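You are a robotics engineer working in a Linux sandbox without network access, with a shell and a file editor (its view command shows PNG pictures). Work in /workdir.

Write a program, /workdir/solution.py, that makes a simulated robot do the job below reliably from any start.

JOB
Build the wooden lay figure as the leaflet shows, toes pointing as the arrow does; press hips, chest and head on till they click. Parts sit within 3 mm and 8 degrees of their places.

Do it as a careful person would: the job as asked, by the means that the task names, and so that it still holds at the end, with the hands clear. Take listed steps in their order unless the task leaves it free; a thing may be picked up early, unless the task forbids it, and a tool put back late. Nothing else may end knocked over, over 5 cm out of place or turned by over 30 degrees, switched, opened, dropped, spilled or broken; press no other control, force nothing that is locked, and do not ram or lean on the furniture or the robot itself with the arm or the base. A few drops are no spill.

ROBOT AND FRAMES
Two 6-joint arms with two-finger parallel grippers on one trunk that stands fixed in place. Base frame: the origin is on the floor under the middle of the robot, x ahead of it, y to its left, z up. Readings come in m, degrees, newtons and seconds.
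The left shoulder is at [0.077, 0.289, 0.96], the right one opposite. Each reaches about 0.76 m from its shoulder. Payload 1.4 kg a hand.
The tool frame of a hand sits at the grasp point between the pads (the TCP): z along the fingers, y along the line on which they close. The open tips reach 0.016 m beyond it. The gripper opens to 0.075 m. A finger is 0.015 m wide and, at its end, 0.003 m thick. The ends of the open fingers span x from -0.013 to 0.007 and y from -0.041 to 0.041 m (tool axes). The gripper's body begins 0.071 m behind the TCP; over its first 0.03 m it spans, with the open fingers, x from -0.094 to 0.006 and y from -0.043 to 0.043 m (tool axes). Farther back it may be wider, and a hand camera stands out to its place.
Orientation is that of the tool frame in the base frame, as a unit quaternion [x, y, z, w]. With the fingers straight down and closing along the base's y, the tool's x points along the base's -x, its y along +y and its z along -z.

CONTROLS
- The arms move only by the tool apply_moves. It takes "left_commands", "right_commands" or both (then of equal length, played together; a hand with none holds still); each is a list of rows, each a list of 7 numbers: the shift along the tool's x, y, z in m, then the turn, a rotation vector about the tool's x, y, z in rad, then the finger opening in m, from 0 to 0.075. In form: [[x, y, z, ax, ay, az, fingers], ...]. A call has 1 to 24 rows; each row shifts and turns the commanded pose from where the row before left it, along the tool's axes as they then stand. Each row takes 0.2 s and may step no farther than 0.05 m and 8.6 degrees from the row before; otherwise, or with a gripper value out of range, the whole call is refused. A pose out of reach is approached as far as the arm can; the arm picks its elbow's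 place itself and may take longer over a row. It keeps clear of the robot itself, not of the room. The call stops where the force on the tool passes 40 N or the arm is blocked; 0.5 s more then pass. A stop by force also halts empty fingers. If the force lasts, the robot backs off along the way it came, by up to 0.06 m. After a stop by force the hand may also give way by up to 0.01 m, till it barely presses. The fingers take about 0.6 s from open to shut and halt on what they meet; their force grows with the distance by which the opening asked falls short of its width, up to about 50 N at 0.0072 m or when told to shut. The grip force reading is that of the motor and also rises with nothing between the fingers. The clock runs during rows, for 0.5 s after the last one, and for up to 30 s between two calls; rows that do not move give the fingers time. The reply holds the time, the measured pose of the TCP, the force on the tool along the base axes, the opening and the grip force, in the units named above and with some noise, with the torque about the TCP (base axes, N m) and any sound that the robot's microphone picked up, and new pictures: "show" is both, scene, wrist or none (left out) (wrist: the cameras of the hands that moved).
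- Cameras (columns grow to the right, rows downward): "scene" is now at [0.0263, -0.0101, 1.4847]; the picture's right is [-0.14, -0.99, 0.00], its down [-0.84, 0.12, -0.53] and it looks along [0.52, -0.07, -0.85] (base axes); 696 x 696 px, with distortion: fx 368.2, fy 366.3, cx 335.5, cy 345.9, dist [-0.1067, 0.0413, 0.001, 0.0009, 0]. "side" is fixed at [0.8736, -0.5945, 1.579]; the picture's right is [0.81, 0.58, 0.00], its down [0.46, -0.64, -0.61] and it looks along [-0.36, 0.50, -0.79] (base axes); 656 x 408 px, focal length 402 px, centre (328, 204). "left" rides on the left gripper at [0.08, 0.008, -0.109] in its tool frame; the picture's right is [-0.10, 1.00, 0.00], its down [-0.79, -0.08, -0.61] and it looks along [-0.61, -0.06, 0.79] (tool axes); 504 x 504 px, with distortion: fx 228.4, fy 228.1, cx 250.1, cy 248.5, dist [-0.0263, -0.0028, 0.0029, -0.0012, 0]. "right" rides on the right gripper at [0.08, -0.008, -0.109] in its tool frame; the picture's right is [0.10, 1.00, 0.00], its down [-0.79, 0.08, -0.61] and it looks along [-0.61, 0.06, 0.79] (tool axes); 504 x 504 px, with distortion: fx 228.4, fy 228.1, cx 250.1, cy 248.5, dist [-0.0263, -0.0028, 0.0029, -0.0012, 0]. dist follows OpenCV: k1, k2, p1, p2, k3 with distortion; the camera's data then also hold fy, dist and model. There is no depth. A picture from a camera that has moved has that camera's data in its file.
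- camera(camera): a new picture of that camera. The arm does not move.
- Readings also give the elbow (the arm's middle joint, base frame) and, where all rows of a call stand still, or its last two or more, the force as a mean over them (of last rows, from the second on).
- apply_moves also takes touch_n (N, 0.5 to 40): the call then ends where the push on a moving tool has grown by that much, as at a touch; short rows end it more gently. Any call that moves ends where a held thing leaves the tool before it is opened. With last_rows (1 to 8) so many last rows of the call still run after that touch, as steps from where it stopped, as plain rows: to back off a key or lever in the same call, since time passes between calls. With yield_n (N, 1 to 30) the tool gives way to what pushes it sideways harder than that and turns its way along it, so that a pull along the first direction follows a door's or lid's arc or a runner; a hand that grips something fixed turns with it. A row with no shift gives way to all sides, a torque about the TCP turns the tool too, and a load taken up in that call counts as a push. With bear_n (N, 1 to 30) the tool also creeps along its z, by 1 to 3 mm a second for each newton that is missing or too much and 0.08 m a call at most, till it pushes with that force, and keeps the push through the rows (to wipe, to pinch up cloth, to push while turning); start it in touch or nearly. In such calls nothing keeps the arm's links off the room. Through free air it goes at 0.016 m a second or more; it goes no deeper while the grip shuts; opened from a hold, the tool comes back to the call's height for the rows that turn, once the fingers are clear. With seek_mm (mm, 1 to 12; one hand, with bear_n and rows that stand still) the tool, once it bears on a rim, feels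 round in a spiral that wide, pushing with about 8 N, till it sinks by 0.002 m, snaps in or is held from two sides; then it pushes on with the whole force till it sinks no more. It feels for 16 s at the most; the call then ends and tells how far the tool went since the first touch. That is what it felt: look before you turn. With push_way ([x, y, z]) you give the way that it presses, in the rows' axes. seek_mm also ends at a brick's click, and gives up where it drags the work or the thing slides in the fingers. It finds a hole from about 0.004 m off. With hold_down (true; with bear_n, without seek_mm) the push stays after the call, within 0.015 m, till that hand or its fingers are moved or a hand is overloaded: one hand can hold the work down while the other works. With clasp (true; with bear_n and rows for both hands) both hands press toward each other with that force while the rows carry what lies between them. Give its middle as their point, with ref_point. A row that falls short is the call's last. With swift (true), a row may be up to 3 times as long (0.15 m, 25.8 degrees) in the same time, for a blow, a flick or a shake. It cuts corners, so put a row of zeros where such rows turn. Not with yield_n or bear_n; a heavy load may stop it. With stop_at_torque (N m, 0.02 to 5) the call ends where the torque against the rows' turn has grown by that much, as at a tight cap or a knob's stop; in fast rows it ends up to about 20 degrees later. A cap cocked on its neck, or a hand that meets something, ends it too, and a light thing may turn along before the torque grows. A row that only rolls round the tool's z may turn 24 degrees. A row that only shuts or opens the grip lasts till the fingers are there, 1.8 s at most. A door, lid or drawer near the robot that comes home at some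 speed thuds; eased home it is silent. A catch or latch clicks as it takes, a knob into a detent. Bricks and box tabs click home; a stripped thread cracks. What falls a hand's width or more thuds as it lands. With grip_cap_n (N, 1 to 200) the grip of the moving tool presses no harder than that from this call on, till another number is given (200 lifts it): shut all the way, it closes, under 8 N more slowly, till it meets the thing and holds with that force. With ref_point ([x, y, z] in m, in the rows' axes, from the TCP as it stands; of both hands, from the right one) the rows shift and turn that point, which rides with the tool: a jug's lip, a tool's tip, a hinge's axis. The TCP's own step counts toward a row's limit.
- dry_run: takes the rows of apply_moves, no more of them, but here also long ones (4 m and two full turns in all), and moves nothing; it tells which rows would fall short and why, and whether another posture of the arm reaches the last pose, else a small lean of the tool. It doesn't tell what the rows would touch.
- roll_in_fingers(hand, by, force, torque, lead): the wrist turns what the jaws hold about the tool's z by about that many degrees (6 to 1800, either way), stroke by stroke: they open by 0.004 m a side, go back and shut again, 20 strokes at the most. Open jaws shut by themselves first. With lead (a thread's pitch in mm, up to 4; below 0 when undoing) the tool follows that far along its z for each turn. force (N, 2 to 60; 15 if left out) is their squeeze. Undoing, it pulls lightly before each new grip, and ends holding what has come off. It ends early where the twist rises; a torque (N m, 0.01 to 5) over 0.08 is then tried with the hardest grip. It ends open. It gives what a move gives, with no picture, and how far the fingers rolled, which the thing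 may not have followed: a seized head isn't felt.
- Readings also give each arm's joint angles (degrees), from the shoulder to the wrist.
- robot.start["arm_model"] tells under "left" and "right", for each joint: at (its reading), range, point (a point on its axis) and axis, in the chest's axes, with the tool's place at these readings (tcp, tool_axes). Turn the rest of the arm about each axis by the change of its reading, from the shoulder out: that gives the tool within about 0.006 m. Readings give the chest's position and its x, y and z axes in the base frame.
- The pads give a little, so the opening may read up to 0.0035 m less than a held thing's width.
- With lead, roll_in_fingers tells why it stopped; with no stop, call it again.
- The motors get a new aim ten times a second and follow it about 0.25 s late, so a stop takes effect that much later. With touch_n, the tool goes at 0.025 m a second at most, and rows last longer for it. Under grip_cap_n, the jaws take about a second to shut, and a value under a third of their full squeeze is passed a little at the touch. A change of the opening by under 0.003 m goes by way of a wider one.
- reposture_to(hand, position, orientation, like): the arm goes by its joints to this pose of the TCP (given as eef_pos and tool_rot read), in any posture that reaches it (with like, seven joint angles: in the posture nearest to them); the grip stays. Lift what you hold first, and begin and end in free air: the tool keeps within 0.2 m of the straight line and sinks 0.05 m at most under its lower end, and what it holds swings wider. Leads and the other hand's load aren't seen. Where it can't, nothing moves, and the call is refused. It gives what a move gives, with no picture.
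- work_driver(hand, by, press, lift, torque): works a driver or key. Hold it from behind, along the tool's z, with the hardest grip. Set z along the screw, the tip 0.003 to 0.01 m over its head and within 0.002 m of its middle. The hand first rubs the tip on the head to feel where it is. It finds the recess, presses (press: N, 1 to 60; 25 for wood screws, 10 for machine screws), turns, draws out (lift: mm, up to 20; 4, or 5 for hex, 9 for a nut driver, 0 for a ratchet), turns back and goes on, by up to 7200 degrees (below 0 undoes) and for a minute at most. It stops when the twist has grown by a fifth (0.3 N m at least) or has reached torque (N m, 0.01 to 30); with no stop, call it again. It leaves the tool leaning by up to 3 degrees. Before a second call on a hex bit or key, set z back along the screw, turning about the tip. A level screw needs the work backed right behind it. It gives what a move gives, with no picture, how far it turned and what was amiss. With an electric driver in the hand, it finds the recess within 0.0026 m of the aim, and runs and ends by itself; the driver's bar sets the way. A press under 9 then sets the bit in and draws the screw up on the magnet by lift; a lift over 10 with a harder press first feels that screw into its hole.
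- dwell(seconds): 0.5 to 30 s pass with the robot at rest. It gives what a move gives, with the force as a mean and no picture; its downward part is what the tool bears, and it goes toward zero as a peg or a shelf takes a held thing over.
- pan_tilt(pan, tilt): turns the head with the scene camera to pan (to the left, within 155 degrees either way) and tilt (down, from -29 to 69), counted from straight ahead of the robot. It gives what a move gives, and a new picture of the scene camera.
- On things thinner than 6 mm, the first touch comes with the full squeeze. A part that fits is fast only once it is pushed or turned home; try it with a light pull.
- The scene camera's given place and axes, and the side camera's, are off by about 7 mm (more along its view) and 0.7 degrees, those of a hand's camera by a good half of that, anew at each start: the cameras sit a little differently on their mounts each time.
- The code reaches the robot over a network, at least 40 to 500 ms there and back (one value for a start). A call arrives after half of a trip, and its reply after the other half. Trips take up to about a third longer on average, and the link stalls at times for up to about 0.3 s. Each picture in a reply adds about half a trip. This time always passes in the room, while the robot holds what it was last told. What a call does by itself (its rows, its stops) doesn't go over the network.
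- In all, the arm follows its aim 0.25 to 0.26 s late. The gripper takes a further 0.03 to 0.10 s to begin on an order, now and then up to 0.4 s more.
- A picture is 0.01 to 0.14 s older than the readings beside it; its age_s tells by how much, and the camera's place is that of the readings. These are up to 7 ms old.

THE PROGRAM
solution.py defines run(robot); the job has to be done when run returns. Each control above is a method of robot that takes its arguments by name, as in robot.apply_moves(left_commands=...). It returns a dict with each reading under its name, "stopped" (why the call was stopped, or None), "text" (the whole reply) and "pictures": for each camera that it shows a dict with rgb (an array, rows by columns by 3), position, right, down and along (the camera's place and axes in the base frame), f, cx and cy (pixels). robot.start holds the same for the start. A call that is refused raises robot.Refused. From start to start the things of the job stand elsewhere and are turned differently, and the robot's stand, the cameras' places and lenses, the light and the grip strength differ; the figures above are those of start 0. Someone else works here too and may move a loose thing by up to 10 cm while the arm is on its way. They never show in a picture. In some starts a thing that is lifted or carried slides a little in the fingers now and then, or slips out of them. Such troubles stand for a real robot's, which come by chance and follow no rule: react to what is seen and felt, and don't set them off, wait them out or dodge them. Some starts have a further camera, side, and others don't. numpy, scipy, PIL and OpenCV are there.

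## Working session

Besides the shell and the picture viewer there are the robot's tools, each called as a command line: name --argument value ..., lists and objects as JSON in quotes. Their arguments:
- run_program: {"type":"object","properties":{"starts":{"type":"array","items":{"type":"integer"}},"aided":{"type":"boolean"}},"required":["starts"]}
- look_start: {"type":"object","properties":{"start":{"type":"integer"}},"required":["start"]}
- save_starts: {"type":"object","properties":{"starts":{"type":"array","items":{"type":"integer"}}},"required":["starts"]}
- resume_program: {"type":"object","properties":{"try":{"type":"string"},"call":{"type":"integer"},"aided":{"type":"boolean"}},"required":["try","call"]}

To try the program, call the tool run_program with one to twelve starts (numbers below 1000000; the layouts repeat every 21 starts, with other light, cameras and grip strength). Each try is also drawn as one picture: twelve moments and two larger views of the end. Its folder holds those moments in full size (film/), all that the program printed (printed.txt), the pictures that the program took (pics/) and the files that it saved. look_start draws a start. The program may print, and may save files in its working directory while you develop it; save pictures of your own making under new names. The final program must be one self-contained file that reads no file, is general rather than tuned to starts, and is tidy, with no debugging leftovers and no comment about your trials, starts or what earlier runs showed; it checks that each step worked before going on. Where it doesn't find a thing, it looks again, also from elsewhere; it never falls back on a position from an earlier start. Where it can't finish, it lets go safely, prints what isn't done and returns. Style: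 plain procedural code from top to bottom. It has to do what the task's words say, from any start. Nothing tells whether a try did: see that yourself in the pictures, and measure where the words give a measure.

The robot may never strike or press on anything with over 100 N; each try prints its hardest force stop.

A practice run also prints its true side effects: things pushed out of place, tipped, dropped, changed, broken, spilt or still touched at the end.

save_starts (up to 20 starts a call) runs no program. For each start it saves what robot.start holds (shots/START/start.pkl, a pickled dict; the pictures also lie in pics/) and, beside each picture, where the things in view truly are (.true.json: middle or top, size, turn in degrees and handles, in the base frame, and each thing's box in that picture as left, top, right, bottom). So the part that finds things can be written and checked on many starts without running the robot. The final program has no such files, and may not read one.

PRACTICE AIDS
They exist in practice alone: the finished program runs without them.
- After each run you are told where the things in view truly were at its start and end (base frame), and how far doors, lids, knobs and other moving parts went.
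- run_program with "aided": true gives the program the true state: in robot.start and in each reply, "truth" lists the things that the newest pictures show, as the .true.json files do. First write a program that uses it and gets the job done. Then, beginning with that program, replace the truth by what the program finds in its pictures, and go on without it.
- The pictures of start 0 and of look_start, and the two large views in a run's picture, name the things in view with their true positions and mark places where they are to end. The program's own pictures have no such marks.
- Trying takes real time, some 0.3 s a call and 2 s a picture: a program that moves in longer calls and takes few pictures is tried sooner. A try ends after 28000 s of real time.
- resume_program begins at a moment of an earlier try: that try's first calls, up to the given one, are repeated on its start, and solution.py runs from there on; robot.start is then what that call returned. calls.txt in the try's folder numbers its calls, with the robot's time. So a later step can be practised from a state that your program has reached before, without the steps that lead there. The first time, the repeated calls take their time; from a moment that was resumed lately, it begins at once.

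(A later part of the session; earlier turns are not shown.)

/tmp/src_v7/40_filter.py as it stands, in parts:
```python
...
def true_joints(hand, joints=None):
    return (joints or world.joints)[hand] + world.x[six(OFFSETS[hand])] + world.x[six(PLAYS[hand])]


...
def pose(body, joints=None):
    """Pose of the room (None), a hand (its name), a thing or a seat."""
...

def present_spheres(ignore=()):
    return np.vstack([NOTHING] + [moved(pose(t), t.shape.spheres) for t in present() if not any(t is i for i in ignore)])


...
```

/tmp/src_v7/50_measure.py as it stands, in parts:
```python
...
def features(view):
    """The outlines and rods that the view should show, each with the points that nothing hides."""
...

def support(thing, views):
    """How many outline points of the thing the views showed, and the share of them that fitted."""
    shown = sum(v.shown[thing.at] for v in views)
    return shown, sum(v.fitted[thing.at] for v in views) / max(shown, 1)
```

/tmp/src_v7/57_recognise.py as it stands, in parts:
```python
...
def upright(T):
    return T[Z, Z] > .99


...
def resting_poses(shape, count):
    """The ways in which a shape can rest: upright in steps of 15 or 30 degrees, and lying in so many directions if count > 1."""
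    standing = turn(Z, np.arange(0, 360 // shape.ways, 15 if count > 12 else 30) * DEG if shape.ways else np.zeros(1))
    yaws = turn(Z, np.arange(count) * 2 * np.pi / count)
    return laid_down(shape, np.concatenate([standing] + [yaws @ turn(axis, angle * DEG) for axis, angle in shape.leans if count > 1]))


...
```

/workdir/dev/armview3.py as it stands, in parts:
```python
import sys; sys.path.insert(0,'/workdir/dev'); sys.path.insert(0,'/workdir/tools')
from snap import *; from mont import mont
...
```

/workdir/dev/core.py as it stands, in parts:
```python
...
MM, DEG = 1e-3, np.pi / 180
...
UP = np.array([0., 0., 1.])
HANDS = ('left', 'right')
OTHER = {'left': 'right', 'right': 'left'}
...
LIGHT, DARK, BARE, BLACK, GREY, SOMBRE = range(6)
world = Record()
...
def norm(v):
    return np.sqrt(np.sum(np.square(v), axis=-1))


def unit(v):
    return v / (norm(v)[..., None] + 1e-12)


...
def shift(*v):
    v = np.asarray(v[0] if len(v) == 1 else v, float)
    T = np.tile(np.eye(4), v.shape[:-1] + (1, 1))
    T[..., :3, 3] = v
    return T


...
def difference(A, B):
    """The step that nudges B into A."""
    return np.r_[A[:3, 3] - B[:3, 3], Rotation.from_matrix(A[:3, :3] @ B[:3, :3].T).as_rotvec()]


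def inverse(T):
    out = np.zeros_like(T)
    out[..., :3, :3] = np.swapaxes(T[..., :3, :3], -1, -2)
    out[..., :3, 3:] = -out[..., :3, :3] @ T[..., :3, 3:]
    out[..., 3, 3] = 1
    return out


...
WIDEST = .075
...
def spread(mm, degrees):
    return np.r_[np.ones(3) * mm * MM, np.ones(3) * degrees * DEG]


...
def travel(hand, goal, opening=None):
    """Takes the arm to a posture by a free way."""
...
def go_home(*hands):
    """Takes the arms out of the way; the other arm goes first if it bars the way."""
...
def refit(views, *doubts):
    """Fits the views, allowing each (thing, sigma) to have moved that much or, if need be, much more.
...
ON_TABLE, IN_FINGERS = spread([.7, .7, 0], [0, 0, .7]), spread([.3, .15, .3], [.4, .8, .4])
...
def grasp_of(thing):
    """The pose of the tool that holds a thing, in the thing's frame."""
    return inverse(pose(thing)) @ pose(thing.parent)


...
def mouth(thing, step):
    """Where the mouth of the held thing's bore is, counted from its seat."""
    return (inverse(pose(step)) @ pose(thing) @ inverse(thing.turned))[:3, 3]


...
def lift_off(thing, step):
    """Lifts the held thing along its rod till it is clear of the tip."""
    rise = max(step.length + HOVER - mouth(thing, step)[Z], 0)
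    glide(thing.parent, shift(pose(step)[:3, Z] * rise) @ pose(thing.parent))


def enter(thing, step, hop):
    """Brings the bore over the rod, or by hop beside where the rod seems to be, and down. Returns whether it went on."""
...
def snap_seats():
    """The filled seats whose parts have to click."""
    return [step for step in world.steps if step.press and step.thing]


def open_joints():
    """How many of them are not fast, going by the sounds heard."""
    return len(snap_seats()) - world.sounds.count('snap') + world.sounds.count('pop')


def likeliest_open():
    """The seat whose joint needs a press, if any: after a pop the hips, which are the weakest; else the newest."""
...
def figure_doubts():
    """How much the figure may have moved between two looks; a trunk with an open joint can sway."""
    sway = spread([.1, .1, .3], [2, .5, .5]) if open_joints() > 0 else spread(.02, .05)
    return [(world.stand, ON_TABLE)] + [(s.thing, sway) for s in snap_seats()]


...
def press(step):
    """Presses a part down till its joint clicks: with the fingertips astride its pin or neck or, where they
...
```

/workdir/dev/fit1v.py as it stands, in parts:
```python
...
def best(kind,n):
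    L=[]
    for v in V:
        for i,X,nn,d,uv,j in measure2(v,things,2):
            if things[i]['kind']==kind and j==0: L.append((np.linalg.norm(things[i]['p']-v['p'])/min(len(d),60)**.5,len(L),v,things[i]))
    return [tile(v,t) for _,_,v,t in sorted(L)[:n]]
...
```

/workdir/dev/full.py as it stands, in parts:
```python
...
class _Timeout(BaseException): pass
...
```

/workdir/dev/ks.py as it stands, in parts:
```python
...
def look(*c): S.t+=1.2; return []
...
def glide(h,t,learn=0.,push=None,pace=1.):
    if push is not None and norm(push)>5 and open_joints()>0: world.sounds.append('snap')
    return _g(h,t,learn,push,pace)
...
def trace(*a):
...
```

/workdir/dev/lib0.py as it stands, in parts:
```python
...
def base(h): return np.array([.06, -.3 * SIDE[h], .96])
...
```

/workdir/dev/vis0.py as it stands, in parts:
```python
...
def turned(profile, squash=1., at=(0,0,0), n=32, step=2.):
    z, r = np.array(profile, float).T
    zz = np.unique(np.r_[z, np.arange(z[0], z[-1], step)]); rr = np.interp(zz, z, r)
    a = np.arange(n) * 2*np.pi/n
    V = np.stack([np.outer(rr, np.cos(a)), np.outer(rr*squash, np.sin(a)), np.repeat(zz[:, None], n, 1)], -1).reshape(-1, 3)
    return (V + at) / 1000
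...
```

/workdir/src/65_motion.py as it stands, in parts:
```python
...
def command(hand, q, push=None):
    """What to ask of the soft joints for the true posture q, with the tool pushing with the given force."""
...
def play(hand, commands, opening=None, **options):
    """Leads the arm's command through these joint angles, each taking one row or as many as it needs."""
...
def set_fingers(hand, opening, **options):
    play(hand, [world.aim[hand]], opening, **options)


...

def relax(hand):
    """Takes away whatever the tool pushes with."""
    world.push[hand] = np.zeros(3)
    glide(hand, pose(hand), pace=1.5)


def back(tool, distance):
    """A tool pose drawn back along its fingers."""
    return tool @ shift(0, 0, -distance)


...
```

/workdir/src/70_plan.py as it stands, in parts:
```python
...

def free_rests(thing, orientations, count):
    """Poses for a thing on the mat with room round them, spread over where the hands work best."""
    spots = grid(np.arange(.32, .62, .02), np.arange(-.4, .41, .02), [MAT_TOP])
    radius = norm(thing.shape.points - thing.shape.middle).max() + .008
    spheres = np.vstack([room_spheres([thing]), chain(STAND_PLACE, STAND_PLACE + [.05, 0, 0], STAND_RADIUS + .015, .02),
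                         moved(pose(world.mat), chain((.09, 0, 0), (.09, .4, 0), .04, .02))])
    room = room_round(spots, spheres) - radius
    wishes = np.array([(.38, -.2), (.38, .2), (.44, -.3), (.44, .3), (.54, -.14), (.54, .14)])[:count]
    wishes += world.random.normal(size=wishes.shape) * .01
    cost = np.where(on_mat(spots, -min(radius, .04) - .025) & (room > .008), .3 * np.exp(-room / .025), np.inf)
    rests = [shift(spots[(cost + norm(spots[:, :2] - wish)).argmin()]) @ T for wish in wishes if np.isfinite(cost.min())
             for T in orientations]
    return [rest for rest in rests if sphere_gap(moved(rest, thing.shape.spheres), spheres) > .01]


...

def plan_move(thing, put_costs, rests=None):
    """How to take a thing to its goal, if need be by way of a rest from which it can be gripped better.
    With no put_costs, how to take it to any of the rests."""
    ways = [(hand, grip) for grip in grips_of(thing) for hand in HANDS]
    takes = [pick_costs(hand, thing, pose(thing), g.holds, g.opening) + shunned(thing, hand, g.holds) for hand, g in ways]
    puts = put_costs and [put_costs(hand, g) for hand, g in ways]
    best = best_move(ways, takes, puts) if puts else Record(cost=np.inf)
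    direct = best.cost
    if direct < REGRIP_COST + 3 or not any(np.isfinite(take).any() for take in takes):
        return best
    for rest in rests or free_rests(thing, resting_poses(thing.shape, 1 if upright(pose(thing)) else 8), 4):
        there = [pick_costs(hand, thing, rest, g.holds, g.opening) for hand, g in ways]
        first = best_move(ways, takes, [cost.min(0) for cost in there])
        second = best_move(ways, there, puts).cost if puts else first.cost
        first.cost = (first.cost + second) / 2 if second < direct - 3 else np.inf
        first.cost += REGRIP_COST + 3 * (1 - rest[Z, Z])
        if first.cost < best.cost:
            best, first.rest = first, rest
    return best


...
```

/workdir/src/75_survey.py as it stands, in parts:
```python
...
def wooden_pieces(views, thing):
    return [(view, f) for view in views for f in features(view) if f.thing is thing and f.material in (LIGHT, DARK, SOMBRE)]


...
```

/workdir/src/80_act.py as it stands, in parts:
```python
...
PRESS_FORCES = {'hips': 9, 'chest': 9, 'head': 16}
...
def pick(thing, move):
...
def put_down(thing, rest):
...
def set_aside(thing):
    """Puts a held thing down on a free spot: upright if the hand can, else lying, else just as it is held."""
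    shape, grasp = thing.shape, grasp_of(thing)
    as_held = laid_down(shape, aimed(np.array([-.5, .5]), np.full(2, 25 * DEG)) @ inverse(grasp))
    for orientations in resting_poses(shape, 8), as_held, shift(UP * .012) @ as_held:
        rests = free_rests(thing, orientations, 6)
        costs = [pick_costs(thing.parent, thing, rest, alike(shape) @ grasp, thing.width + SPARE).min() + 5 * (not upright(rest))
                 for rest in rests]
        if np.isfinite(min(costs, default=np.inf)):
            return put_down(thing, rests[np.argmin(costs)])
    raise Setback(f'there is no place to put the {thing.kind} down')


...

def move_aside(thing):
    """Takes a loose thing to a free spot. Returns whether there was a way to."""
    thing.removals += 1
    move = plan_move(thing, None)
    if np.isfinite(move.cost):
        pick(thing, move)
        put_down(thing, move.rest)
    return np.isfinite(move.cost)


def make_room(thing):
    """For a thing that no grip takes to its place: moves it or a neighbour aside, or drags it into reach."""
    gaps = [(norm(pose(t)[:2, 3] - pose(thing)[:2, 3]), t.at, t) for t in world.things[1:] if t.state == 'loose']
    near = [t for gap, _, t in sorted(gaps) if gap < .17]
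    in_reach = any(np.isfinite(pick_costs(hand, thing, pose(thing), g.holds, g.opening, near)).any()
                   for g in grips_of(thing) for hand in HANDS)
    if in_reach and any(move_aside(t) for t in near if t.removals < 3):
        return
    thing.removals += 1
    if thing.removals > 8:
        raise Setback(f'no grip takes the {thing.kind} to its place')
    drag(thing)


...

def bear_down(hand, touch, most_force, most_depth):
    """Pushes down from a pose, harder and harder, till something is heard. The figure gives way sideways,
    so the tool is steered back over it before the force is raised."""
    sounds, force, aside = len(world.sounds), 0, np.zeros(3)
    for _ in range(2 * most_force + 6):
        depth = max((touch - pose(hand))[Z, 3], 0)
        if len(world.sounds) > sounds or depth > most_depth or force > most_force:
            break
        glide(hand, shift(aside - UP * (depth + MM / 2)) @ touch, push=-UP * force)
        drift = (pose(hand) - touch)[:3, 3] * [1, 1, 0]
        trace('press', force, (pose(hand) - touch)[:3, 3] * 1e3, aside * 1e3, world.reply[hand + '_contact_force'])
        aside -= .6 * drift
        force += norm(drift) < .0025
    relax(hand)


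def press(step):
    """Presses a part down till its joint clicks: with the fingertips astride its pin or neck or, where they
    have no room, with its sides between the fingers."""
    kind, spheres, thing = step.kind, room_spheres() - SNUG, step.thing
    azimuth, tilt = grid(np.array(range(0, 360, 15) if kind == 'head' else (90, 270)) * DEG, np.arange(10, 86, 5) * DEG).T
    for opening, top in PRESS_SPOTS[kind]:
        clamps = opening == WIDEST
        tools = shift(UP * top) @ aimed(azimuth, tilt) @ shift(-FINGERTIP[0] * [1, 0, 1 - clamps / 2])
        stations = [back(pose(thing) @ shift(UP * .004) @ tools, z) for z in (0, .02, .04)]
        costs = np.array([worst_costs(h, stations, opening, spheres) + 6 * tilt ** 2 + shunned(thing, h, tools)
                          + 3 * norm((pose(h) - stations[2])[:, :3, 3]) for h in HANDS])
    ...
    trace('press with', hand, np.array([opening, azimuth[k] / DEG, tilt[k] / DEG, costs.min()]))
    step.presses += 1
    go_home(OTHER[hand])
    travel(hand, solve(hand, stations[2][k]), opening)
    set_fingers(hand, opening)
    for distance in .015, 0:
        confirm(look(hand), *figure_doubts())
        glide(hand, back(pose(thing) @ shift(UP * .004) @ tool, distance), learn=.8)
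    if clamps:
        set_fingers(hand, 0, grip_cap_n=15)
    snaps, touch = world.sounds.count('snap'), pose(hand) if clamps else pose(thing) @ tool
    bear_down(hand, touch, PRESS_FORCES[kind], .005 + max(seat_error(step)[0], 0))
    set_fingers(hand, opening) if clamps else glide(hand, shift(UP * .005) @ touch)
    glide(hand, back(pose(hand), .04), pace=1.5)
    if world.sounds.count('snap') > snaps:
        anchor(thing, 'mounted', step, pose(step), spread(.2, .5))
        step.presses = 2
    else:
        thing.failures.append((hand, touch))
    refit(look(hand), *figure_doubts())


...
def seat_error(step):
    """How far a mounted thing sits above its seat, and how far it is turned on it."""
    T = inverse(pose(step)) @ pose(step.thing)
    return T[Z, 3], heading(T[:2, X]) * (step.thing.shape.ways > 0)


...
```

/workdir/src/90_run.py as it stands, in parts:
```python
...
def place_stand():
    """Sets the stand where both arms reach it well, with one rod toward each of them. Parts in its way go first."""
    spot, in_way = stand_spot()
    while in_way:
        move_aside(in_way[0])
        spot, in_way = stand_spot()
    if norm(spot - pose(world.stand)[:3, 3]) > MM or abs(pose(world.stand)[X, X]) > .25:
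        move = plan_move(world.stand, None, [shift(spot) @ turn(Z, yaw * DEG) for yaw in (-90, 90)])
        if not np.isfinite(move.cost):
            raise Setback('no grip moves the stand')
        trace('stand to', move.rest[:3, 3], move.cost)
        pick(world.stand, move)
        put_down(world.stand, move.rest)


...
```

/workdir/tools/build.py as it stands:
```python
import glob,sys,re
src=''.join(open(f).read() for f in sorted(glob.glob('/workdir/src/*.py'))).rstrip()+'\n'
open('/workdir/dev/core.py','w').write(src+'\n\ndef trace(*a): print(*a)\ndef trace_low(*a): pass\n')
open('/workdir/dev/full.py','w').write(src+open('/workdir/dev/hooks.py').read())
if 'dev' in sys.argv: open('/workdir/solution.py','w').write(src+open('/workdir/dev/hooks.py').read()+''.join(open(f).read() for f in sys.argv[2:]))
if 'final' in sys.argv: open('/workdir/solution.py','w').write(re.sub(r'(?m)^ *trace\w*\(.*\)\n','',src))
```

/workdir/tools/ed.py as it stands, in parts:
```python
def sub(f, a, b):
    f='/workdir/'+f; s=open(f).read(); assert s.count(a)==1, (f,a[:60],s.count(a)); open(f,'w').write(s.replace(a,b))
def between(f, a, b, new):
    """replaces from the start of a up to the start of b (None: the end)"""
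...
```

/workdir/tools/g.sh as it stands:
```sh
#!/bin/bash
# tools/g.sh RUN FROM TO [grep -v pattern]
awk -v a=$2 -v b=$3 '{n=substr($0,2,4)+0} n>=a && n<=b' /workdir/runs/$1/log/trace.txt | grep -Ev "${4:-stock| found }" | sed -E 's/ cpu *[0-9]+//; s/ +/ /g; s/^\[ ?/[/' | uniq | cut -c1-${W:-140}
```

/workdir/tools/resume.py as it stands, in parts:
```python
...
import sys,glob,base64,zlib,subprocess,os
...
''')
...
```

```bash
cd /workdir; cat > /tmp/e4.py <<'EOF'
import sys; sys.path.insert(0,'/workdir/tools')
from ed import *
sub('src/40_filter.py','def present_spheres(','''def part_of(thing, base):
    """Whether the thing is the base or, where that is a part of the trunk, rides on it."""
    return thing is base or base is not world.stand and thing.state == 'mounted' and part_of(thing.parent.parent, base)


def present_spheres(''')
between('src/50_measure.py','def support(',None,'''def support(thing, views):
    """How many outline points of the thing and of what rides on it the views showed, and the share of them that fitted."""
    at = [t.at for t in world.things if part_of(t, thing)]
    shown = sum(v.shown[at].sum() for v in views)
    return shown, sum(v.fitted[at].sum() for v in views) / max(shown, 1)
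''')
sub('src/75_survey.py',"return [(view, f) for view in views for f in features(view) if f.thing is thing and f.material in (LIGHT, DARK, SOMBRE)]",
"return [(view, f) for view in views for f in features(view) if part_of(f.thing, thing) and f.material in (LIGHT, DARK, SOMBRE)]")
between('src/65_motion.py','def relax(hand):','def back(','''def relax(hand):
    """Takes away most of what the tool pushes with; the rest keeps it from pulling."""
    play(hand, np.linspace(world.aim[hand], command(hand, true_joints(hand)), 6)[1:-1])


''')
between('src/80_act.py','def bear_down(','    for _ in range(2 * most_force','''def bear_down(hand, touch, most_force, most_depth, sounds):
    """Pushes down from a pose, harder and harder, till there are more sounds. The figure gives way sideways,
    so the tool is steered back over it before the force is raised."""
    force, aside = 0, np.zeros(3)
''')
between('src/80_act.py',"    if clamps:\n        set_fingers(hand, 0, grip_cap_n=15)","    set_fingers(hand, opening) if clamps",'''    sounds, height, touch = len(world.sounds), max(seat_error(step)[0], 0), pose(thing) @ tool
    if clamps:
        touch = pose(step) @ shift(UP * height) @ inverse(pose(thing)) @ pose(hand)
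        set_fingers(hand, 0, grip_cap_n=15)
    bear_down(hand, touch, PRESS_FORCES[kind], .005 + height, sounds)
''')
sub('src/80_act.py',"    if world.sounds.count('snap') > snaps:","    if 'snap' in world.sounds[sounds:]:")
sub('src/80_act.py','''    have no room, with its sides between the fingers."""''','''    have no room, with its sides between the fingers, which then also set it upright."""''')
between('src/80_act.py','def move_aside(','    if np.isfinite(move.cost):\n        pick(thing, move)\n        put_down(thing, move.rest)\n    return','''def move_aside(thing, place):
    """Takes a loose thing to a free spot away from a place. Returns whether there was a way to."""
    thing.removals += 1
    rests = free_rests(thing, resting_poses(thing.shape, 1 if upright(pose(thing)) else 8), 6)
    move = plan_move(thing, None, [rest for rest in rests if norm(rest[:2, 3] - place[:2]) > .15])
''')
sub('src/80_act.py','any(move_aside(t) for t','any(move_aside(t, pose(thing)[:3, 3]) for t')
sub('src/90_run.py','move_aside(in_way[0])','move_aside(in_way[0], spot)')
sub('src/70_plan.py',"    for rest in rests or free_rests(thing, resting_poses(thing.shape, 1 if upright(pose(thing)) else 8), 4):","    for rest in free_rests(thing, 4) if puts else rests:")
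sub('src/70_plan.py','''def free_rests(thing, orientations, count):
    """Poses for a thing on the mat with room round them, spread over where the hands work best."""
''','''def free_rests(thing, count, orientations=None):
    """Poses for a thing on the mat with room round them, spread over where the hands work best."""
    orientations = resting_poses(thing.shape, 1 if upright(pose(thing)) else 8) if orientations is None else orientations
''')
sub('src/70_plan.py','def plan_move(thing, put_costs, rests=None):','def plan_move(thing, put_costs, rests=()):')
sub('src/80_act.py','''    rests = free_rests(thing, resting_poses(thing.shape, 1 if upright(pose(thing)) else 8), 6)
    move = plan_move(thing, None, [rest for rest in rests if''','''    move = plan_move(thing, None, [rest for rest in free_rests(thing, 6) if''')
sub('src/80_act.py','free_rests(thing, orientations, 6)','free_rests(thing, 6, orientations)')
EOF
python /tmp/e4.py; grep -n "def resting_poses" -A12 src/57_recognise.py; W=150 tools/g.sh 028_start12 575 640
```

```text
33:def resting_poses(shape, count):
34-    """The ways in which a shape can rest: upright in steps of 15 or 30 degrees, and lying in so many directions if count > 1."""
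35-    standing = turn(Z, np.arange(0, 360 // shape.ways, 15 if count > 12 else 30) * DEG if shape.ways else np.zeros(1))
36-    yaws = turn(Z, np.arange(count) * 2 * np.pi / count)
37-    return laid_down(shape, np.concatenate([standing] + [yaws @ turn(axis, angle * DEG) for axis, angle in shape.leans if count > 1]))
38-
39-
40-def evidence(view):
41-    """For each pixel, from -1 to 1, how much it speaks for light and for dark wood that no known thing explains."""
42-    signs = cv2.dilate(np.dstack(view.material[:2]), CROSS) / np.float32(127.5) - 1
43-    size = int(view.focal[0] * .06 / max(view.T[Z, 3] - MAT_TOP, .15))
44-    floor = cv2.morphologyEx(np.uint8((view.material[BARE] < 150) | (view.material[BLACK] > 200)),
45-                             cv2.MORPH_OPEN, np.ones((size, size)))
[575 1478s] lower [67. -0.34 0.35 68.24] [1.4, 0.7, 0.4]
[578 1483s] fit l+r upper arm 66/1.00 stand 0/0.00 hips 41/1.00 chest 108/1.00 head 78/0.99
[578 1483s] seated upper arm [-0.66 0. ]
[578 1483s] pick upper arm@[0.431, -0.243, 0.739] lean0 right cost 0.8 tilt 30
[581 1495s] fit r upper arm 44/1.00
[584 1502s] fit r upper arm 57/0.96
[585 1506s] miss [ 0.61 -0.08 0.12]
[589 1514s] fit r upper arm 44/1.00 open 13.2
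[589 1514s] thread upper arm@[0.43, -0.243, 0.765] lean1 upper arm seat [0.425, -0.04, 0.983]
[592 1523s] fit l+r upper arm 69/0.94 stand 0/0.00 hips 24/1.00 chest 106/0.98 head 87/1.00 open 13.2
[595 1529s] fit l+r upper arm 72/1.00 stand 6/1.00 hips 29/1.00 chest 108/0.97 head 88/1.00 open 13.2
[596 1532s] aim [ 0.43 -0.01 3.91] [0. 0. 0.]
[597 1535s] lower [87.61 0.69 0.39 87.84] [0.2, 0.0, 0.2]
[598 1537s] lower [83.3 0.24 -0.23 84.04] [0.9, -0.2, 0.2]
[599 1539s] lower [79. 0.49 -0.15 79.48] [1.6, 0.0, 2.3]
[600 1540s] fit l+r upper arm 73/0.92 stand 6/1.00 hips 30/1.00 chest 111/0.99 head 94/1.00 open 13.2
[600 1540s] mouth [ 0.51 -0.21 -8.02]
[600 1540s] seat upper arm@[0.424, -0.078, 1.054] lean28 upper arm seat [0.425, -0.04, 0.983] 
[601 1543s] lower [73.49 0.89 0.23 74.93] [0.4, -0.4, 2.0]
[602 1546s] lower [67. 0.21 0.38 67.33] [-0.5, -0.2, 0.5]
[605 1551s] fit l+r upper arm 69/0.93 stand 10/1.00 hips 26/1.00 chest 93/1.00 head 95/0.97
[605 1551s] seated upper arm [-0.31 -0. ]
[605 1551s] pick forearm@[0.451, -0.377, 0.73] lean0 right cost 1.0 tilt 30
[608 1564s] fit r forearm 42/1.00
[611 1571s] fit r forearm 53/1.00
[612 1574s] miss [-0.82 0.53 -0.19]
[616 1581s] fit r forearm 35/1.00 open 11.6
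[616 1581s] thread forearm@[0.45, -0.377, 0.756] lean2 forearm seat [0.425, -0.061, 1.02]
[619 1591s] fit l+r forearm 58/0.97 stand 6/1.00 hips 24/1.00 chest 82/1.00 head 89/1.00 open 11.1
[622 1599s] fit l+r forearm 60/0.97 stand 7/1.00 hips 26/1.00 chest 86/1.00 head 92/1.00 open 11.1
[623 1602s] aim [ 0.16 -0.15 3. ] [0. 0. 0.]
[624 1604s] lower [45. 0.16 0.12 45.15] [1.5, -0.7, 0.9]
[625 1606s] lower [41. 0.39 -0.32 41.52] [0.6, 0.2, 0.2]
[626 1608s] lower [37. 0.74 -0.14 37.84] [1.9, -0.2, 1.6]
[627 1610s] fit l+r forearm 61/0.90 stand 7/1.00 hips 29/1.00 chest 95/1.00 head 102/1.00 open 11.1
[627 1610s] mouth [ 0.67 -0.06 -8.09]
[627 1610s] seat forearm@[0.424, -0.078, 1.054] lean28 forearm seat [0.424, -0.061, 1.02] 
[628 1613s] lower [28.4 0.48 0.01 29.31] [1.8, -0.2, 0.7]
[631 1618s] fit l+r forearm 64/1.00 stand 10/1.00 hips 25/1.00 chest 92/1.00 head 97/0.96
[631 1618s] seated forearm [-0.82 -0. ]
[631 1618s] pick forearm@[0.414, -0.353, 0.741] lean101 right cost 3.1 tilt 105
[634 1629s] fit r forearm 40/1.00
[637 1636s] fit r forearm 48/1.00
[638 1640s] miss [ 1.04 -0.48 -0.23]
```

```bash
cd /workdir; cat > /tmp/x_pop.py <<'EOF'
_seat0 = seat
def seat(thing, step, height):
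    global seat
    seat = _seat0
    hand = thing.parent; base = pose(hand); axis = pose(step)[:3, Z]
    side = unit(base[:3, Y] - axis * (base[:3, Y] @ axis)); ahead = np.cross(side, axis)
    trace('dirs', side, ahead)
    try:
      for force in 1.5, 3, 10:
        set_fingers(hand, 0, grip_cap_n=force)
        trace('GRIP', force, world.opening[hand] * 1e3, world.reply[hand + '_finger_force'])
        for name, d in ('ahead', ahead), ('-ahead', -ahead), ('side', side), ('-side', -side):
            for mm in 1, 2, 3, 4, 5:
                glide(hand, shift(d * mm * MM) @ base)
                off = (pose(hand) - base)[:3, 3] * 1e3
                trace('  ', name, mm, np.array([off @ ahead, off @ side, off @ axis]), world.reply[hand + '_contact_force'])
                if 'pop' in world.sounds: raise KeyError
            refit(look(*HANDS), (thing, 2 * IN_FINGERS), *figure_doubts())
            trace('  mouth', mouth(thing, step) * 1e3, difference(pose(thing), pose(step) @ thing.turned)[3:] / DEG, 'hips', difference(pose(snap_seats()[0].thing), pose(snap_seats()[0])) / spread(1, 1))
            glide(hand, base); glide(hand, base, learn=.5)
    except KeyError:
        refit(look(*HANDS), (thing, 2 * IN_FINGERS), *figure_doubts())
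        trace('  popped', mouth(thing, step) * 1e3, 'hips', difference(pose(snap_seats()[0].thing), pose(snap_seats()[0])) / spread(1, 1))
    return _seat0(thing, step, height)
_add0 = add_part
def add_part(steps): raise _Timeout()
EOF
python tools/resume.py 028_start12 0600_seat /tmp/x_pop.py; cd /tmp/rp; (OMP_NUM_THREADS=1 nohup python /workdir/dev/ks.py 19 18 0 1 2 3 4 5 6 7 9 10 13 14 > k1.txt 2>&1 &)
```

```text
call 600 seat
```

resume_program --try "028_start12" --call 600

```text
start 12: the program ran to its end; ended at 1671 s after 62 calls; force stops 0; side effects: none; picture: runs/029_start12/film.png
truly, at the start (base frame, m): figure stand middle [0.407, 0.089, 0.82], turned 41.0 degrees; waist ball middle [0.542, -0.007, 0.746], turned -73.0 degrees; wooden foot middle [0.515, 0.369, 0.745], turned -157.0 degrees; wooden shin middle [0.43, 0.459, 0.763], turned 109.0 degrees; knee ball middle [0.529, 0.156, 0.746], turned 20.0 degrees; wooden thigh middle [0.497, 0.245, 0.766], turned -83.0 degrees; wooden upper arm middle [0.547, 0.069, 0.76], turned 103.0 degrees; wooden forearm middle [0.399, -0.371, 0.736], turned -2.0 degrees; wooden hand middle [0.679, -0.171, 0.753], turned 49.0 degrees; wooden foot middle [0.41, 0.369, 0.745], turned 29.0 degrees; wooden shin middle [0.33, 0.463, 0.763], turned -179.0 degrees; knee ball middle [0.372, 0.297, 0.746], turned -7.0 degrees; wooden thigh middle [0.46, 0.359, 0.766], turned 144.0 degrees; wooden upper arm middle [0.415, -0.243, 0.76], turned 75.0 degrees; wooden forearm middle [0.435, -0.377, 0.747], turned 164.0 degrees; wooden hand middle [0.521, -0.299, 0.753], turned -55.0 degrees
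truly, at the end (base frame, m): figure stand middle [0.41, -0.001, 0.82], turned 87.0 degrees; waist ball middle [0.41, -0.001, 0.926], turned -72.0 degrees; wooden foot middle [0.42, 0.016, 0.765], turned 88.0 degrees; wooden shin middle [0.411, 0.017, 0.796], turned 19.0 degrees; knee ball middle [0.411, 0.017, 0.828], turned -47.0 degrees; wooden thigh middle [0.408, -0.019, 0.862], turned -145.0 degrees; wooden upper arm middle [0.412, 0.046, 1.002], turned 123.0 degrees; wooden forearm middle [0.399, -0.371, 0.736], turned -2.0 degrees; wooden hand middle [0.679, -0.171, 0.753], turned 49.0 degrees; wooden foot middle [0.418, -0.021, 0.765], turned 82.0 degrees; wooden shin middle [0.408, -0.019, 0.796], turned -147.0 degrees; wooden thigh middle [0.411, 0.016, 0.862], turned 97.0 degrees; wooden upper arm middle [0.407, -0.048, 1.002], turned 97.0 degrees; wooden forearm middle [0.435, -0.377, 0.747], turned 164.0 degrees; wooden hand middle [0.521, -0.299, 0.753], turned -55.0 degrees; hip block middle [0.41, -0.001, 0.918], turned -94.0 degrees
EXC _Timeout()
```

```bash
cd /workdir; W=170 tools/g.sh 029_start12 600 700; cat /tmp/rp/k1.txt
```

```text
[600 1540s] dirs [-0.26 0.85 0.46] [0.97 0.22 0.13]
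[601 1542s] GRIP 1.5 13.100000000000001 5.7
[602 1544s] ahead 1 [0.14 0.49 0.51] [-0.8, -1.0, -1.0]
[603 1546s] ahead 2 [0.65 0.22 0.46] [-0.1, -0.9, -1.1]
[604 1547s] ahead 3 [ 1.26 -0.28 -0.14] [0.7, 0.4, 0.6]
[605 1549s] ahead 4 [ 1.29 -0.19 -0.19] [-1.1, 0.0, -0.6]
[606 1551s] ahead 5 [ 1.57 -0.33 -0.07] [-1.0, -0.3, -0.5]
[607 1552s] fit l+r upper arm 72/0.89 stand 6/1.00 hips 331/0.97 chest 301/0.97 head 95/0.99 open 13.1
[607 1552s] mouth [ 0.58 -0.43 79.37] [0.05 0.31 0.3 ] hips [ 0.25 0.1 0.09 -0.04 0.33 1.12]
[610 1559s] -ahead 1 [-0.01 -0.72 1.03] [0.8, 0.1, -1.0]
[611 1561s] -ahead 2 [-0.67 -0.11 0.14] [1.9, 0.7, 1.3]
[612 1563s] -ahead 3 [-1.36 -0.06 0.18] [1.6, 0.5, 0.8]
[613 1565s] -ahead 4 [-1.56 0.36 0.24] [4.0, 0.2, 1.8]
[614 1567s] -ahead 5 [-2.22 0.15 0.21] [1.6, -0.1, 0.1]
[615 1568s] fit l+r upper arm 73/0.90 stand 6/1.00 hips 339/0.99 chest 309/0.98 head 99/1.00 open 13.1
[615 1568s] mouth [ 0.12 0.86 80.47] [ 0.03 -0.8 0.05] hips [0.27 0.12 0.08 0. 0.28 1.14]
[618 1574s] side 1 [-0.4 0.48 1.15] [-1.2, -1.0, -0.8]
[619 1576s] side 2 [-0.52 0.8 1.22] [-0.8, -0.5, -1.0]
[620 1578s] side 3 [-0.49 0.95 1.07] [-1.5, -1.6, -1.9]
[621 1580s] side 4 [-0.65 0.98 1.07] [0.1, -0.4, -1.5]
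[622 1581s] side 5 [-0.38 1.26 0.78] [-0.5, -1.3, -0.2]
[623 1582s] fit l+r upper arm 73/0.89 stand 6/1.00 hips 335/0.98 chest 306/0.98 head 97/1.00 open 13.1
[623 1582s] mouth [ 0.66 0.22 80.92] [-0.61 -0.37 -0.52] hips [ 0.27 0.12 0.06 -0.04 0.29 1.14]
[626 1589s] -side 1 [ 0.22 -1. 0.27] [0.6, 0.0, 0.0]
[627 1590s] -side 2 [ 0.22 -1. 0.27] [1.2, 0.6, 0.7]
[628 1592s] -side 3 [-0.12 -1.93 -0.64] [0.2, 1.2, 1.2]
[629 1594s] -side 4 [-0.11 -2.76 -0.75] [0.4, 0.6, 0.2]
[630 1595s] -side 5 [ 0.03 -3.02 -0.43] [0.0, 0.2, 1.1]
[631 1596s] fit l+r upper arm 73/0.90 stand 7/1.00 hips 331/0.98 chest 302/0.97 head 96/0.99 open 13.1
[631 1596s] mouth [-0.43 0.59 78.85] [0.37 0.19 0.47] hips [0.28 0.17 0.06 0.06 0.31 1.17]
[634 1602s] GRIP 3 13.100000000000001 4.8
[635 1604s] ahead 1 [-0.02 0.3 0.3 ] [-1.5, 0.5, -1.8]
[636 1606s] ahead 2 [0.23 0.69 0.73] [-1.4, -0.4, -2.1]
[637 1607s] ahead 3 [0.69 0.8 0.58] [-1.4, -1.2, -0.8]
[638 1609s] ahead 4 [0.68 0.53 0.78] [-2.2, 0.1, -1.4]
[639 1609s] ['heard: pop'] None
[639 1611s] ahead 5 [2.24 0.81 0.36] [-0.8, -1.3, -1.2]
[640 1612s] fit l+r upper arm 73/0.97 stand 6/1.00 hips 334/0.98 chest 303/0.98 head 96/0.99 open 13.1
[640 1612s] popped [ 0.77 -0. 80.81] hips [ 0.09 0.15 -0.04 -0.12 1.05 1.19]
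[640 1612s] seat upper arm@[0.426, -0.078, 1.055] lean28 upper arm seat [0.426, -0.04, 0.984] 
[641 1615s] lower [73.91 0.32 -1.14 74.69] [1.9, -0.7, -0.3]
[642 1618s] lower [67. 0.34 0.33 67.75] [1.1, -0.1, 0.7]
[645 1623s] fit l+r upper arm 8/0.00 stand 9/1.00 hips 323/0.94 chest 294/0.94 head 94/1.00
[645 1623s] press hips seat [0.425, -0.003, 0.889]
[645 1623s] press with left [ 0.07 270. 65. 8.96]
[649 1634s] fit l stand 8/1.00 hips 183/0.90 chest 132/0.86 head 35/0.83
[651 1639s] fit l stand 12/1.00 hips 130/0.98 chest 77/0.96 head 0/0.00
[654 1645s] ['heard: snap'] None
[654 1648s] press 0 [-0.4 0.42 -1.46] [0. 0. 0.] [-2.2, 0.9, 2.4]
[658 1655s] fit l stand 11/1.00 hips 167/0.95 chest 113/0.93 head 18/1.00
[658 1655s] inspect upper arm seat [0.423, -0.04, 0.984]
[662 1671s] fit l+r upper arm 69/1.00 stand 0/0.00
[662 1671s] seated upper arm [-0.99 -0. ]
[662 1671s] end; real 1653 MB 141
19 cpu 86 sim 1489 18 head:r6R shin:l6R knee:l9R [ 0.46 -0.  ] stan:r6R foot:l8 foot:l10R foot:l4 shin:l1 shin:r1 knee:l3 knee:l3 thig:r1 thig:l1 hips:r3 Pr25 ches:r10R wais:r6 ches:l4 Pl35 head:r3 Pr35 uppe:l1 uppe:r1 fore:r1 fore:l1 hand:r2 hand:l2
18 cpu 83 sim 1622 18 fore:l6R shin:l6R [ 0.42 -0.  ] stan:l6R foot:l9R foot:r3 hips:r7R hand:r6R ches:r7R foot:l11R foot:l4 shin:r1 shin:l1 knee:l3 knee:r3 thig:l1 thig:l1 hips:r2 Pr20 wais:r3 ches:r4 Pr30 head:r2 Pr30 uppe:l1 uppe:r1 fore:l1 fore:r1 hand:r2 hand:r6R hand:l2
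0 cpu 87 sim 1617 18 foot:l9R knee:r9R knee:r9R [ 0.43 -0.  ] stan:l6R foot:l9R foot:r3 foot:r10R foot:r4 shin:r1 shin:r1 knee:r3 knee:r3 thig:l1 thig:r1 hips:r2 Pr25 wais:r3 ches:r4 Pr30 head:r3 Pr35 uppe:l1 uppe:r1 fore:r1 fore:l1 hand:r7R hand:r2 hand:r7R hand:l2
1 cpu 57 sim 1441 18 knee:l9R [ 0.42 -0.  ] stan:r6R foot:l8 foot:l10R foot:r5 shin:l1 shin:r1 knee:r3 DRAGknee@[0.574, 0.442, 0. knee:l4 thig:l0 thig:l1 hips:r2 Pr20 wais:r3 ches:r4 Pr30 head:r3 Pr30 uppe:l1 uppe:r1 fore:l1 fore:r1 hand:l2 hand:r7R hand:r2
2 cpu 76 sim 1464 18 uppe:l6R [ 0.42 -0.  ] stan:l6R foot:l5 foot:l19R foot:l10R foot:r5 shin:r1 shin:l1 knee:l3 knee:r3 thig:l1 thig:l1 hips:r2 Pr20 wais:r3 ches:r6 Pr30 head:r2 Pr30 uppe:r1 uppe:l1 fore:r1 fore:l1 hand:r2 hand:r6R hand:l2
3 cpu 57 sim 1451 18 foot:r9R [ 0.42 -0.  ] stan:r6R foot:l5 foot:r10R foot:r5 shin:l1 shin:r1 knee:l3 knee:l3 thig:l1 thig:l1 hips:r2 Pr20 wais:r3 ches:r4 Pr30 head:l2 Pl30 uppe:l1 uppe:r1 fore:l1 fore:r1 hand:r2 hand:r6R hand:l2
4 cpu 62 sim 1345 18 [ 0.43 -0.  ] stan:l6R foot:r8 foot:l9R foot:r3 shin:l1 shin:l1 knee:l3 knee:l3 thig:l1 thig:l1 hips:r2 Pr20 wais:r3 ches:r7 Pr30 head:r2 Pr35 uppe:r1 uppe:l2 fore:r1 fore:l1 hand:l2 hand:r2
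5 cpu 60 sim 1390 18 knee:l9R [ 0.42 -0.  ] stan:l6R foot:r3 foot:l4 shin:l1 shin:r1 knee:l3 knee:l3 thig:l1 thig:l1 hips:r2 Pr20 wais:r3 ches:l4 Pl30 head:r3 Pr30 uppe:r1 uppe:l1 fore:l1 fore:r1 hand:r2 hand:r7R hand:l2
6 cpu 66 sim 1468 18 foot:r9R [ 0.42 -0.  ] stan:l6R foot:r5 foot:l9R foot:r3 shin:l1 shin:l1 knee:r3 knee:l3 thig:l1 thig:r1 hips:r2 Pr20 wais:r3 ches:r6 Pr30 head:r2 Pr35 uppe:l1 uppe:r1 fore:r1 fore:r6R fore:l1 hand:r2 hand:r6R hand:l2
7 cpu 78 sim 1433 18 foot:r9R [ 0.43 -0.  ] stan:r6R foot:r5 foot:l9R foot:r4 shin:l1 shin:l1 knee:l3 knee:l3 thig:l0 thig:r1 hips:l2 Pl20 wais:r3 ches:r5 Pr30 head:r3 Pr35 uppe:r1 uppe:l1 fore:r1 fore:l1 hand:r2 hand:r7R hand:l2
9 cpu 64 sim 1425 18 foot:r8R [ 0.42 -0.01] stan:r6R foot:r5 foot:r9R foot:l4 shin:l1 shin:l1 knee:l3 knee:r3 thig:l0 thig:l1 hips:r3 Pr15 wais:r3 ches:r4 Pr30 head:r2 Pr30 uppe:r1 uppe:l1 fore:l1 fore:r1 hand:r2 hand:r7R hand:l2
10 cpu 56 sim 1384 18 [ 0.42 -0.  ] stan:r6R foot:r4 foot:l4 shin:r1 shin:l1 knee:l3 knee:r3 thig:l0 thig:r1 hips:r2 Pr20 wais:r2 ches:r4 Pr30 head:r2 Pr35 uppe:l1 uppe:r1 fore:r1 fore:r6R fore:l1 hand:r2 hand:r7R hand:l2
13 cpu 67 sim 1436 18 [ 0.42 -0.  ] stan:l6R foot:l4 foot:l9R foot:l4 shin:l1 shin:l1 knee:l3 knee:l3 thig:l0 thig:l1 hips:l2 Pl20 wais:r3 ches:r6 Pr30 head:r2 Pr30 uppe:r1 uppe:l1 fore:r1 fore:r6R fore:l1 hand:r2 hand:r7R hand:l2
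14 cpu 67 sim 1411 18 foot:l9R [ 0.42 -0.  ] stan:r6R foot:l5 foot:l8 shin:l1 shin:r1 knee:l3 knee:r3 thig:l0 thig:r1 hips:r2 Pr20 wais:r2 ches:r4 Pr30 head:r2 Pr30 uppe:r1 uppe:r6R uppe:l1 fore:l1 fore:r1 hand:r2 hand:r6R hand:l2
```

```bash
cd /workdir; cat > /tmp/x_pop.py <<'EOF'
_seat0 = seat
def seat(thing, step, height):
    hand = thing.parent
    side = unit((thing.turned @ grasp_of(thing))[:3, Y] * [1, 1, 0])
    lift_off(thing, step)
    for mm in 1.0, 1.6:
      for ahead, aside in (1, 0), (0, 1), (-1, 0), (0, -1):
        for force in 1.5, 10:
            set_fingers(hand, 0, grip_cap_n=force)
            hop = (np.cross(side, UP) * ahead + side * aside) * MM * mm
            n = len(world.sounds); g0 = grasp_of(thing)
            try: ok = enter(thing, step, hop)
            except Setback as e: ok = str(e); thing.turned[:2, 3] = 0
            trace('RESULT', force, mm, (ahead, aside), ok, world.sounds[n:], difference(grasp_of(thing), g0) / spread(1, 1))
            if ok is True: thing.turned[:2, 3] = 0
            if ok: lift_off(thing, step)
            if open_joints() > 0:
                back_to = {h: true_joints(h) for h in HANDS}
                for _ in range(3):
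                    j = likeliest_open()
                    if j:
                        try:
                            _ww = globals()['worst_costs']
                            globals()['worst_costs'] = lambda h, *a: _ww(h, *a) + (np.inf if h == hand else 0)
                            press(j)
                        except Setback as e: trace('PRESSFAIL', e)
                        finally: globals()['worst_costs'] = _ww
                go_home(OTHER[hand])
                travel(hand, back_to[hand]); travel(OTHER[hand], back_to[OTHER[hand]], WIDEST)
    raise _Timeout()
EOF
python tools/resume.py 028_start12 0600_seat /tmp/x_pop.py
```

```text
call 600 seat
```

resume_program --try "028_start12" --call 600

```text
start 12: the program ran to its end; ended at 2135 s after 251 calls; force stops 0; side effects: lf upper arm1 is still touched; picture: runs/030_start12/film.png
truly, at the start (base frame, m): figure stand middle [0.407, 0.089, 0.82], turned 41.0 degrees; waist ball middle [0.542, -0.007, 0.746], turned -73.0 degrees; wooden foot middle [0.515, 0.369, 0.745], turned -157.0 degrees; wooden shin middle [0.43, 0.459, 0.763], turned 109.0 degrees; knee ball middle [0.529, 0.156, 0.746], turned 20.0 degrees; wooden thigh middle [0.497, 0.245, 0.766], turned -83.0 degrees; wooden upper arm middle [0.547, 0.069, 0.76], turned 103.0 degrees; wooden forearm middle [0.399, -0.371, 0.736], turned -2.0 degrees; wooden hand middle [0.679, -0.171, 0.753], turned 49.0 degrees; wooden foot middle [0.41, 0.369, 0.745], turned 29.0 degrees; wooden shin middle [0.33, 0.463, 0.763], turned -179.0 degrees; knee ball middle [0.372, 0.297, 0.746], turned -7.0 degrees; wooden thigh middle [0.46, 0.359, 0.766], turned 144.0 degrees; wooden upper arm middle [0.415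, -0.243, 0.76], turned 75.0 degrees; wooden forearm middle [0.435, -0.377, 0.747], turned 164.0 degrees; wooden hand middle [0.521, -0.299, 0.753], turned -55.0 degrees
truly, at the end (base frame, m): figure stand middle [0.408, -0.002, 0.82], turned 87.0 degrees; waist ball middle [0.407, -0.002, 0.926], turned -71.0 degrees; wooden foot middle [0.418, 0.015, 0.765], turned 88.0 degrees; wooden shin middle [0.409, 0.015, 0.796], turned 19.0 degrees; knee ball middle [0.409, 0.016, 0.828], turned -46.0 degrees; wooden thigh middle [0.407, -0.02, 0.862], turned -145.0 degrees; wooden upper arm middle [0.41, 0.045, 1.002], turned 126.0 degrees; wooden forearm middle [0.399, -0.371, 0.736], turned -2.0 degrees; wooden hand middle [0.679, -0.171, 0.753], turned 49.0 degrees; wooden foot middle [0.416, -0.022, 0.765], turned 82.0 degrees; wooden shin middle [0.407, -0.02, 0.796], turned -147.0 degrees; knee ball middle [0.407, -0.02, 0.828], turned 65.0 degrees; wooden thigh middle [0.409, 0.015, 0.862], turned 97.0 degrees; wooden upper arm middle [0.402, -0.101, 1.1], turned 81.0 degrees; wooden forearm middle [0.435, -0.377, 0.747], turned 164.0 degrees; wooden hand middle [0.521, -0.299, 0.753], turned -55.0 degrees
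EXC _Timeout()
```

```bash
cd /workdir; W=150 tools/g.sh 030_start12 600 900 "fit|aim| lower" 
```

```text
[611 1565s] mouth [-0.35 0.62 -8.97]
[611 1565s] RESULT 1.5 1.0 (1, 0) True [] [ 0.18 0.07 -0.02 -0.1 0.33 0.32]
[622 1590s] mouth [ 0.02 0.39 -10.12]
[622 1590s] RESULT 10 1.0 (1, 0) True [] [ 0.26 -0.06 0.04 0.27 0.84 -0.39]
[632 1614s] mouth [-0.33 -0.19 -8.6 ]
[632 1614s] RESULT 1.5 1.0 (0, 1) True [] [-0.2 0.05 0.03 -0.15 -0.19 -0.11]
[633 1614s] ['heard: pop'] None
[633 1618s] press hips seat [0.425, -0.003, 0.889]
[633 1618s] press with left [ 0.07 270. 65. 8.97]
[641 1636s] ['heard: snap'] None
[659 1681s] mouth [-0.23 -0.11 -6.11]
[659 1681s] RESULT 10 1.0 (0, 1) True [] [ 0. 0.02 -0.06 -0.16 0.11 0.42]
[672 1709s] mouth [ 0.56 -0.38 -7.48]
[672 1709s] RESULT 1.5 1.0 (-1, 0) True [] [ 0.43 0.14 -0.09 -0.21 0.63 -0.02]
[683 1734s] mouth [ 0.99 -0.64 -7.09]
[683 1734s] RESULT 10 1.0 (-1, 0) True [] [ 0.01 0.02 0.09 -0.03 0.19 -0.23]
[684 1734s] ['heard: pop'] None
[684 1738s] press hips seat [0.425, -0.003, 0.889]
[684 1738s] press with left [ 0.07 270. 65. 8.97]
[693 1762s] press 0 [ 2.22 -0.59 1.15] [0. 0. 0.] [-0.8, -0.6, 0.3]
[694 1764s] press 1 [ 1.33 -1.1 0.95] [-1.33 0.35 0. ] [1.3, -1.9, 0.5]
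[695 1764s] ['heard: snap'] None
[695 1766s] press 2 [ 0.37 -1.48 0.1 ] [-2.13 1.01 0. ] [3.1, -2.3, 1.3]
[713 1809s] mouth [ 0.98 0.11 -8.06]
[713 1809s] RESULT 1.5 1.0 (0, -1) True [] [ 0.07 0. -0.07 -0.02 0.13 0.07]
[725 1835s] mouth [ 0.56 0.26 -8.03]
[725 1835s] RESULT 10 1.0 (0, -1) True [] [ 0.06 0.03 -0.01 -0.02 0.01 0.01]
[736 1859s] mouth [ 0.21 1.09 -6.22]
[736 1859s] RESULT 1.5 1.6 (1, 0) True [] [ 0.13 0.09 -0.01 -0.18 0.17 -0. ]
[748 1885s] mouth [ -0.55 1.17 -10.19]
[748 1885s] RESULT 10 1.6 (1, 0) True [] [-0.06 -0.01 0.04 0.02 -0.11 -0.08]
[758 1907s] mouth [1.34 0.04 1.8 ]
[759 1912s] RESULT 1.5 1.6 (0, 1) False [] [ 0.06 0.06 0.05 -0.1 -0.15 0.04]
[770 1933s] mouth [-0.81 -0.32 -7.35]
[770 1933s] RESULT 10 1.6 (0, 1) True [] [ 0.02 -0.01 -0.04 0.02 0.18 0.06]
[771 1933s] ['heard: pop'] None
[771 1938s] press hips seat [0.425, -0.003, 0.889]
[771 1938s] press with left [ 0.07 270. 65. 9.07]
[780 1960s] press 0 [ 2.4 0.1 -0.42] [0. 0. 0.] [-0.5, 0.2, -0.6]
[781 1962s] press 1 [ 1.37 -0.85 -0.22] [-1.44 -0.06 0. ] [0.7, -1.3, 0.3]
[782 1962s] ['heard: snap'] None
[782 1965s] press 2 [ 0.78 -1.36 0.09] [-2.27 0.45 0. ] [1.8, -1.1, 1.4]
[800 2008s] mouth [ 0.69 -0.92 -8.37]
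[800 2008s] RESULT 1.5 1.6 (-1, 0) True [] [ 0.09 -0.06 -0.08 0.12 0.14 0.36]
[811 2033s] mouth [ 0.66 -0.69 -6.65]
[811 2033s] RESULT 10 1.6 (-1, 0) True [] [-0.04 0.02 -0. -0.04 0.13 -0.01]
[812 2033s] ['heard: pop'] None
[812 2038s] press hips seat [0.424, -0.003, 0.889]
[812 2038s] press with left [ 0.07 270. 65. 9. ]
[821 2058s] ['heard: snap'] None
[821 2061s] press 0 [ 2.14 -1.37 -0.5 ] [0. 0. 0.] [-0.3, 1.5, 0.7]
[838 2104s] mouth [ 1.36 0.17 -7.67]
[838 2104s] RESULT 1.5 1.6 (0, -1) True [] [-0.35 -0.13 0.11 0.08 -0.46 0.12]
[850 2130s] mouth [ 1.03 0.1 -8.38]
[850 2130s] RESULT 10 1.6 (0, -1) True [] [ 0.18 0.05 -0.07 -0.18 0.24 0.09]
[851 2135s] end; real 1025 MB 141
```

```bash
cd /workdir; grep -E "\] +(drag|make_room)" runs/02[678]*/log/trace.txt | cut -c1-150 | sed -E 's/cpu *[0-9]+//; s/ +/ /g'; cd /tmp/rp; OMP_NUM_THREADS=1 python b.py
```

```text
runs/028_start16/log/trace.txt:[ 150 398s ] make_room foot@[0.195, 0.11, 0.74] lean0
runs/028_start16/log/trace.txt:[ 150 398s ] drag foot@[0.195, 0.11, 0.74] lean0
runs/028_start16/log/trace.txt:[ 186 496s ] make_room foot@[0.196, 0.115, 0.739] lean0
runs/028_start16/log/trace.txt:[ 204 542s ] make_room foot@[0.195, 0.112, 0.739] lean0
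runs/028_start16/log/trace.txt:[ 204 542s ] drag foot@[0.195, 0.112, 0.739] lean0
runs/028_start16/log/trace.txt:[ 223 598s ] make_room foot@[0.191, 0.108, 0.739] lean0
runs/028_start16/log/trace.txt:[ 223 598s ] drag foot@[0.191, 0.108, 0.739] lean0
runs/028_start16/log/trace.txt:[ 266 721s ] make_room foot@[0.192, 0.11, 0.739] lean0
runs/028_start16/log/trace.txt:[ 266 721s ] drag foot@[0.192, 0.11, 0.739] lean0
runs/028_start16/log/trace.txt:[ 317 861s ] make_room foot@[0.192, 0.11, 0.739] lean0
runs/028_start16/log/trace.txt:[ 317 861s ] drag foot@[0.192, 0.11, 0.739] lean0
runs/028_start16/log/trace.txt:[ 331 907s ] make_room foot@[0.193, 0.11, 0.739] lean0
runs/028_start16/log/trace.txt:[ 331 907s ] drag foot@[0.193, 0.11, 0.739] lean0
runs/028_start16/log/trace.txt:[ 345 951s ] make_room foot@[0.193, 0.111, 0.739] lean0
runs/028_start16/log/trace.txt:[ 345 951s ] drag foot@[0.193, 0.111, 0.739] lean0
runs/028_start16/log/trace.txt:[ 375 1036s ] make_room foot@[0.192, 0.111, 0.739] lean0
runs/028_start16/log/trace.txt:[ 375 1036s ] drag foot@[0.192, 0.111, 0.739] lean0
runs/028_start16/log/trace.txt:[ 389 1081s ] make_room foot@[0.193, 0.111, 0.739] lean0
runs/028_start16/log/trace.txt:[ 404 1115s ] make_room foot@[0.194, 0.113, 0.739] lean0
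runs/028_start18/log/trace.txt:[ 104 245s ] make_room foot@[0.615, -0.082, 0.739] lean0
runs/028_start18/log/trace.txt:[ 122 292s ] make_room foot@[0.615, -0.082, 0.739] lean0
runs/028_start18/log/trace.txt:[ 139 335s ] make_room foot@[0.615, -0.082, 0.739] lean0
```

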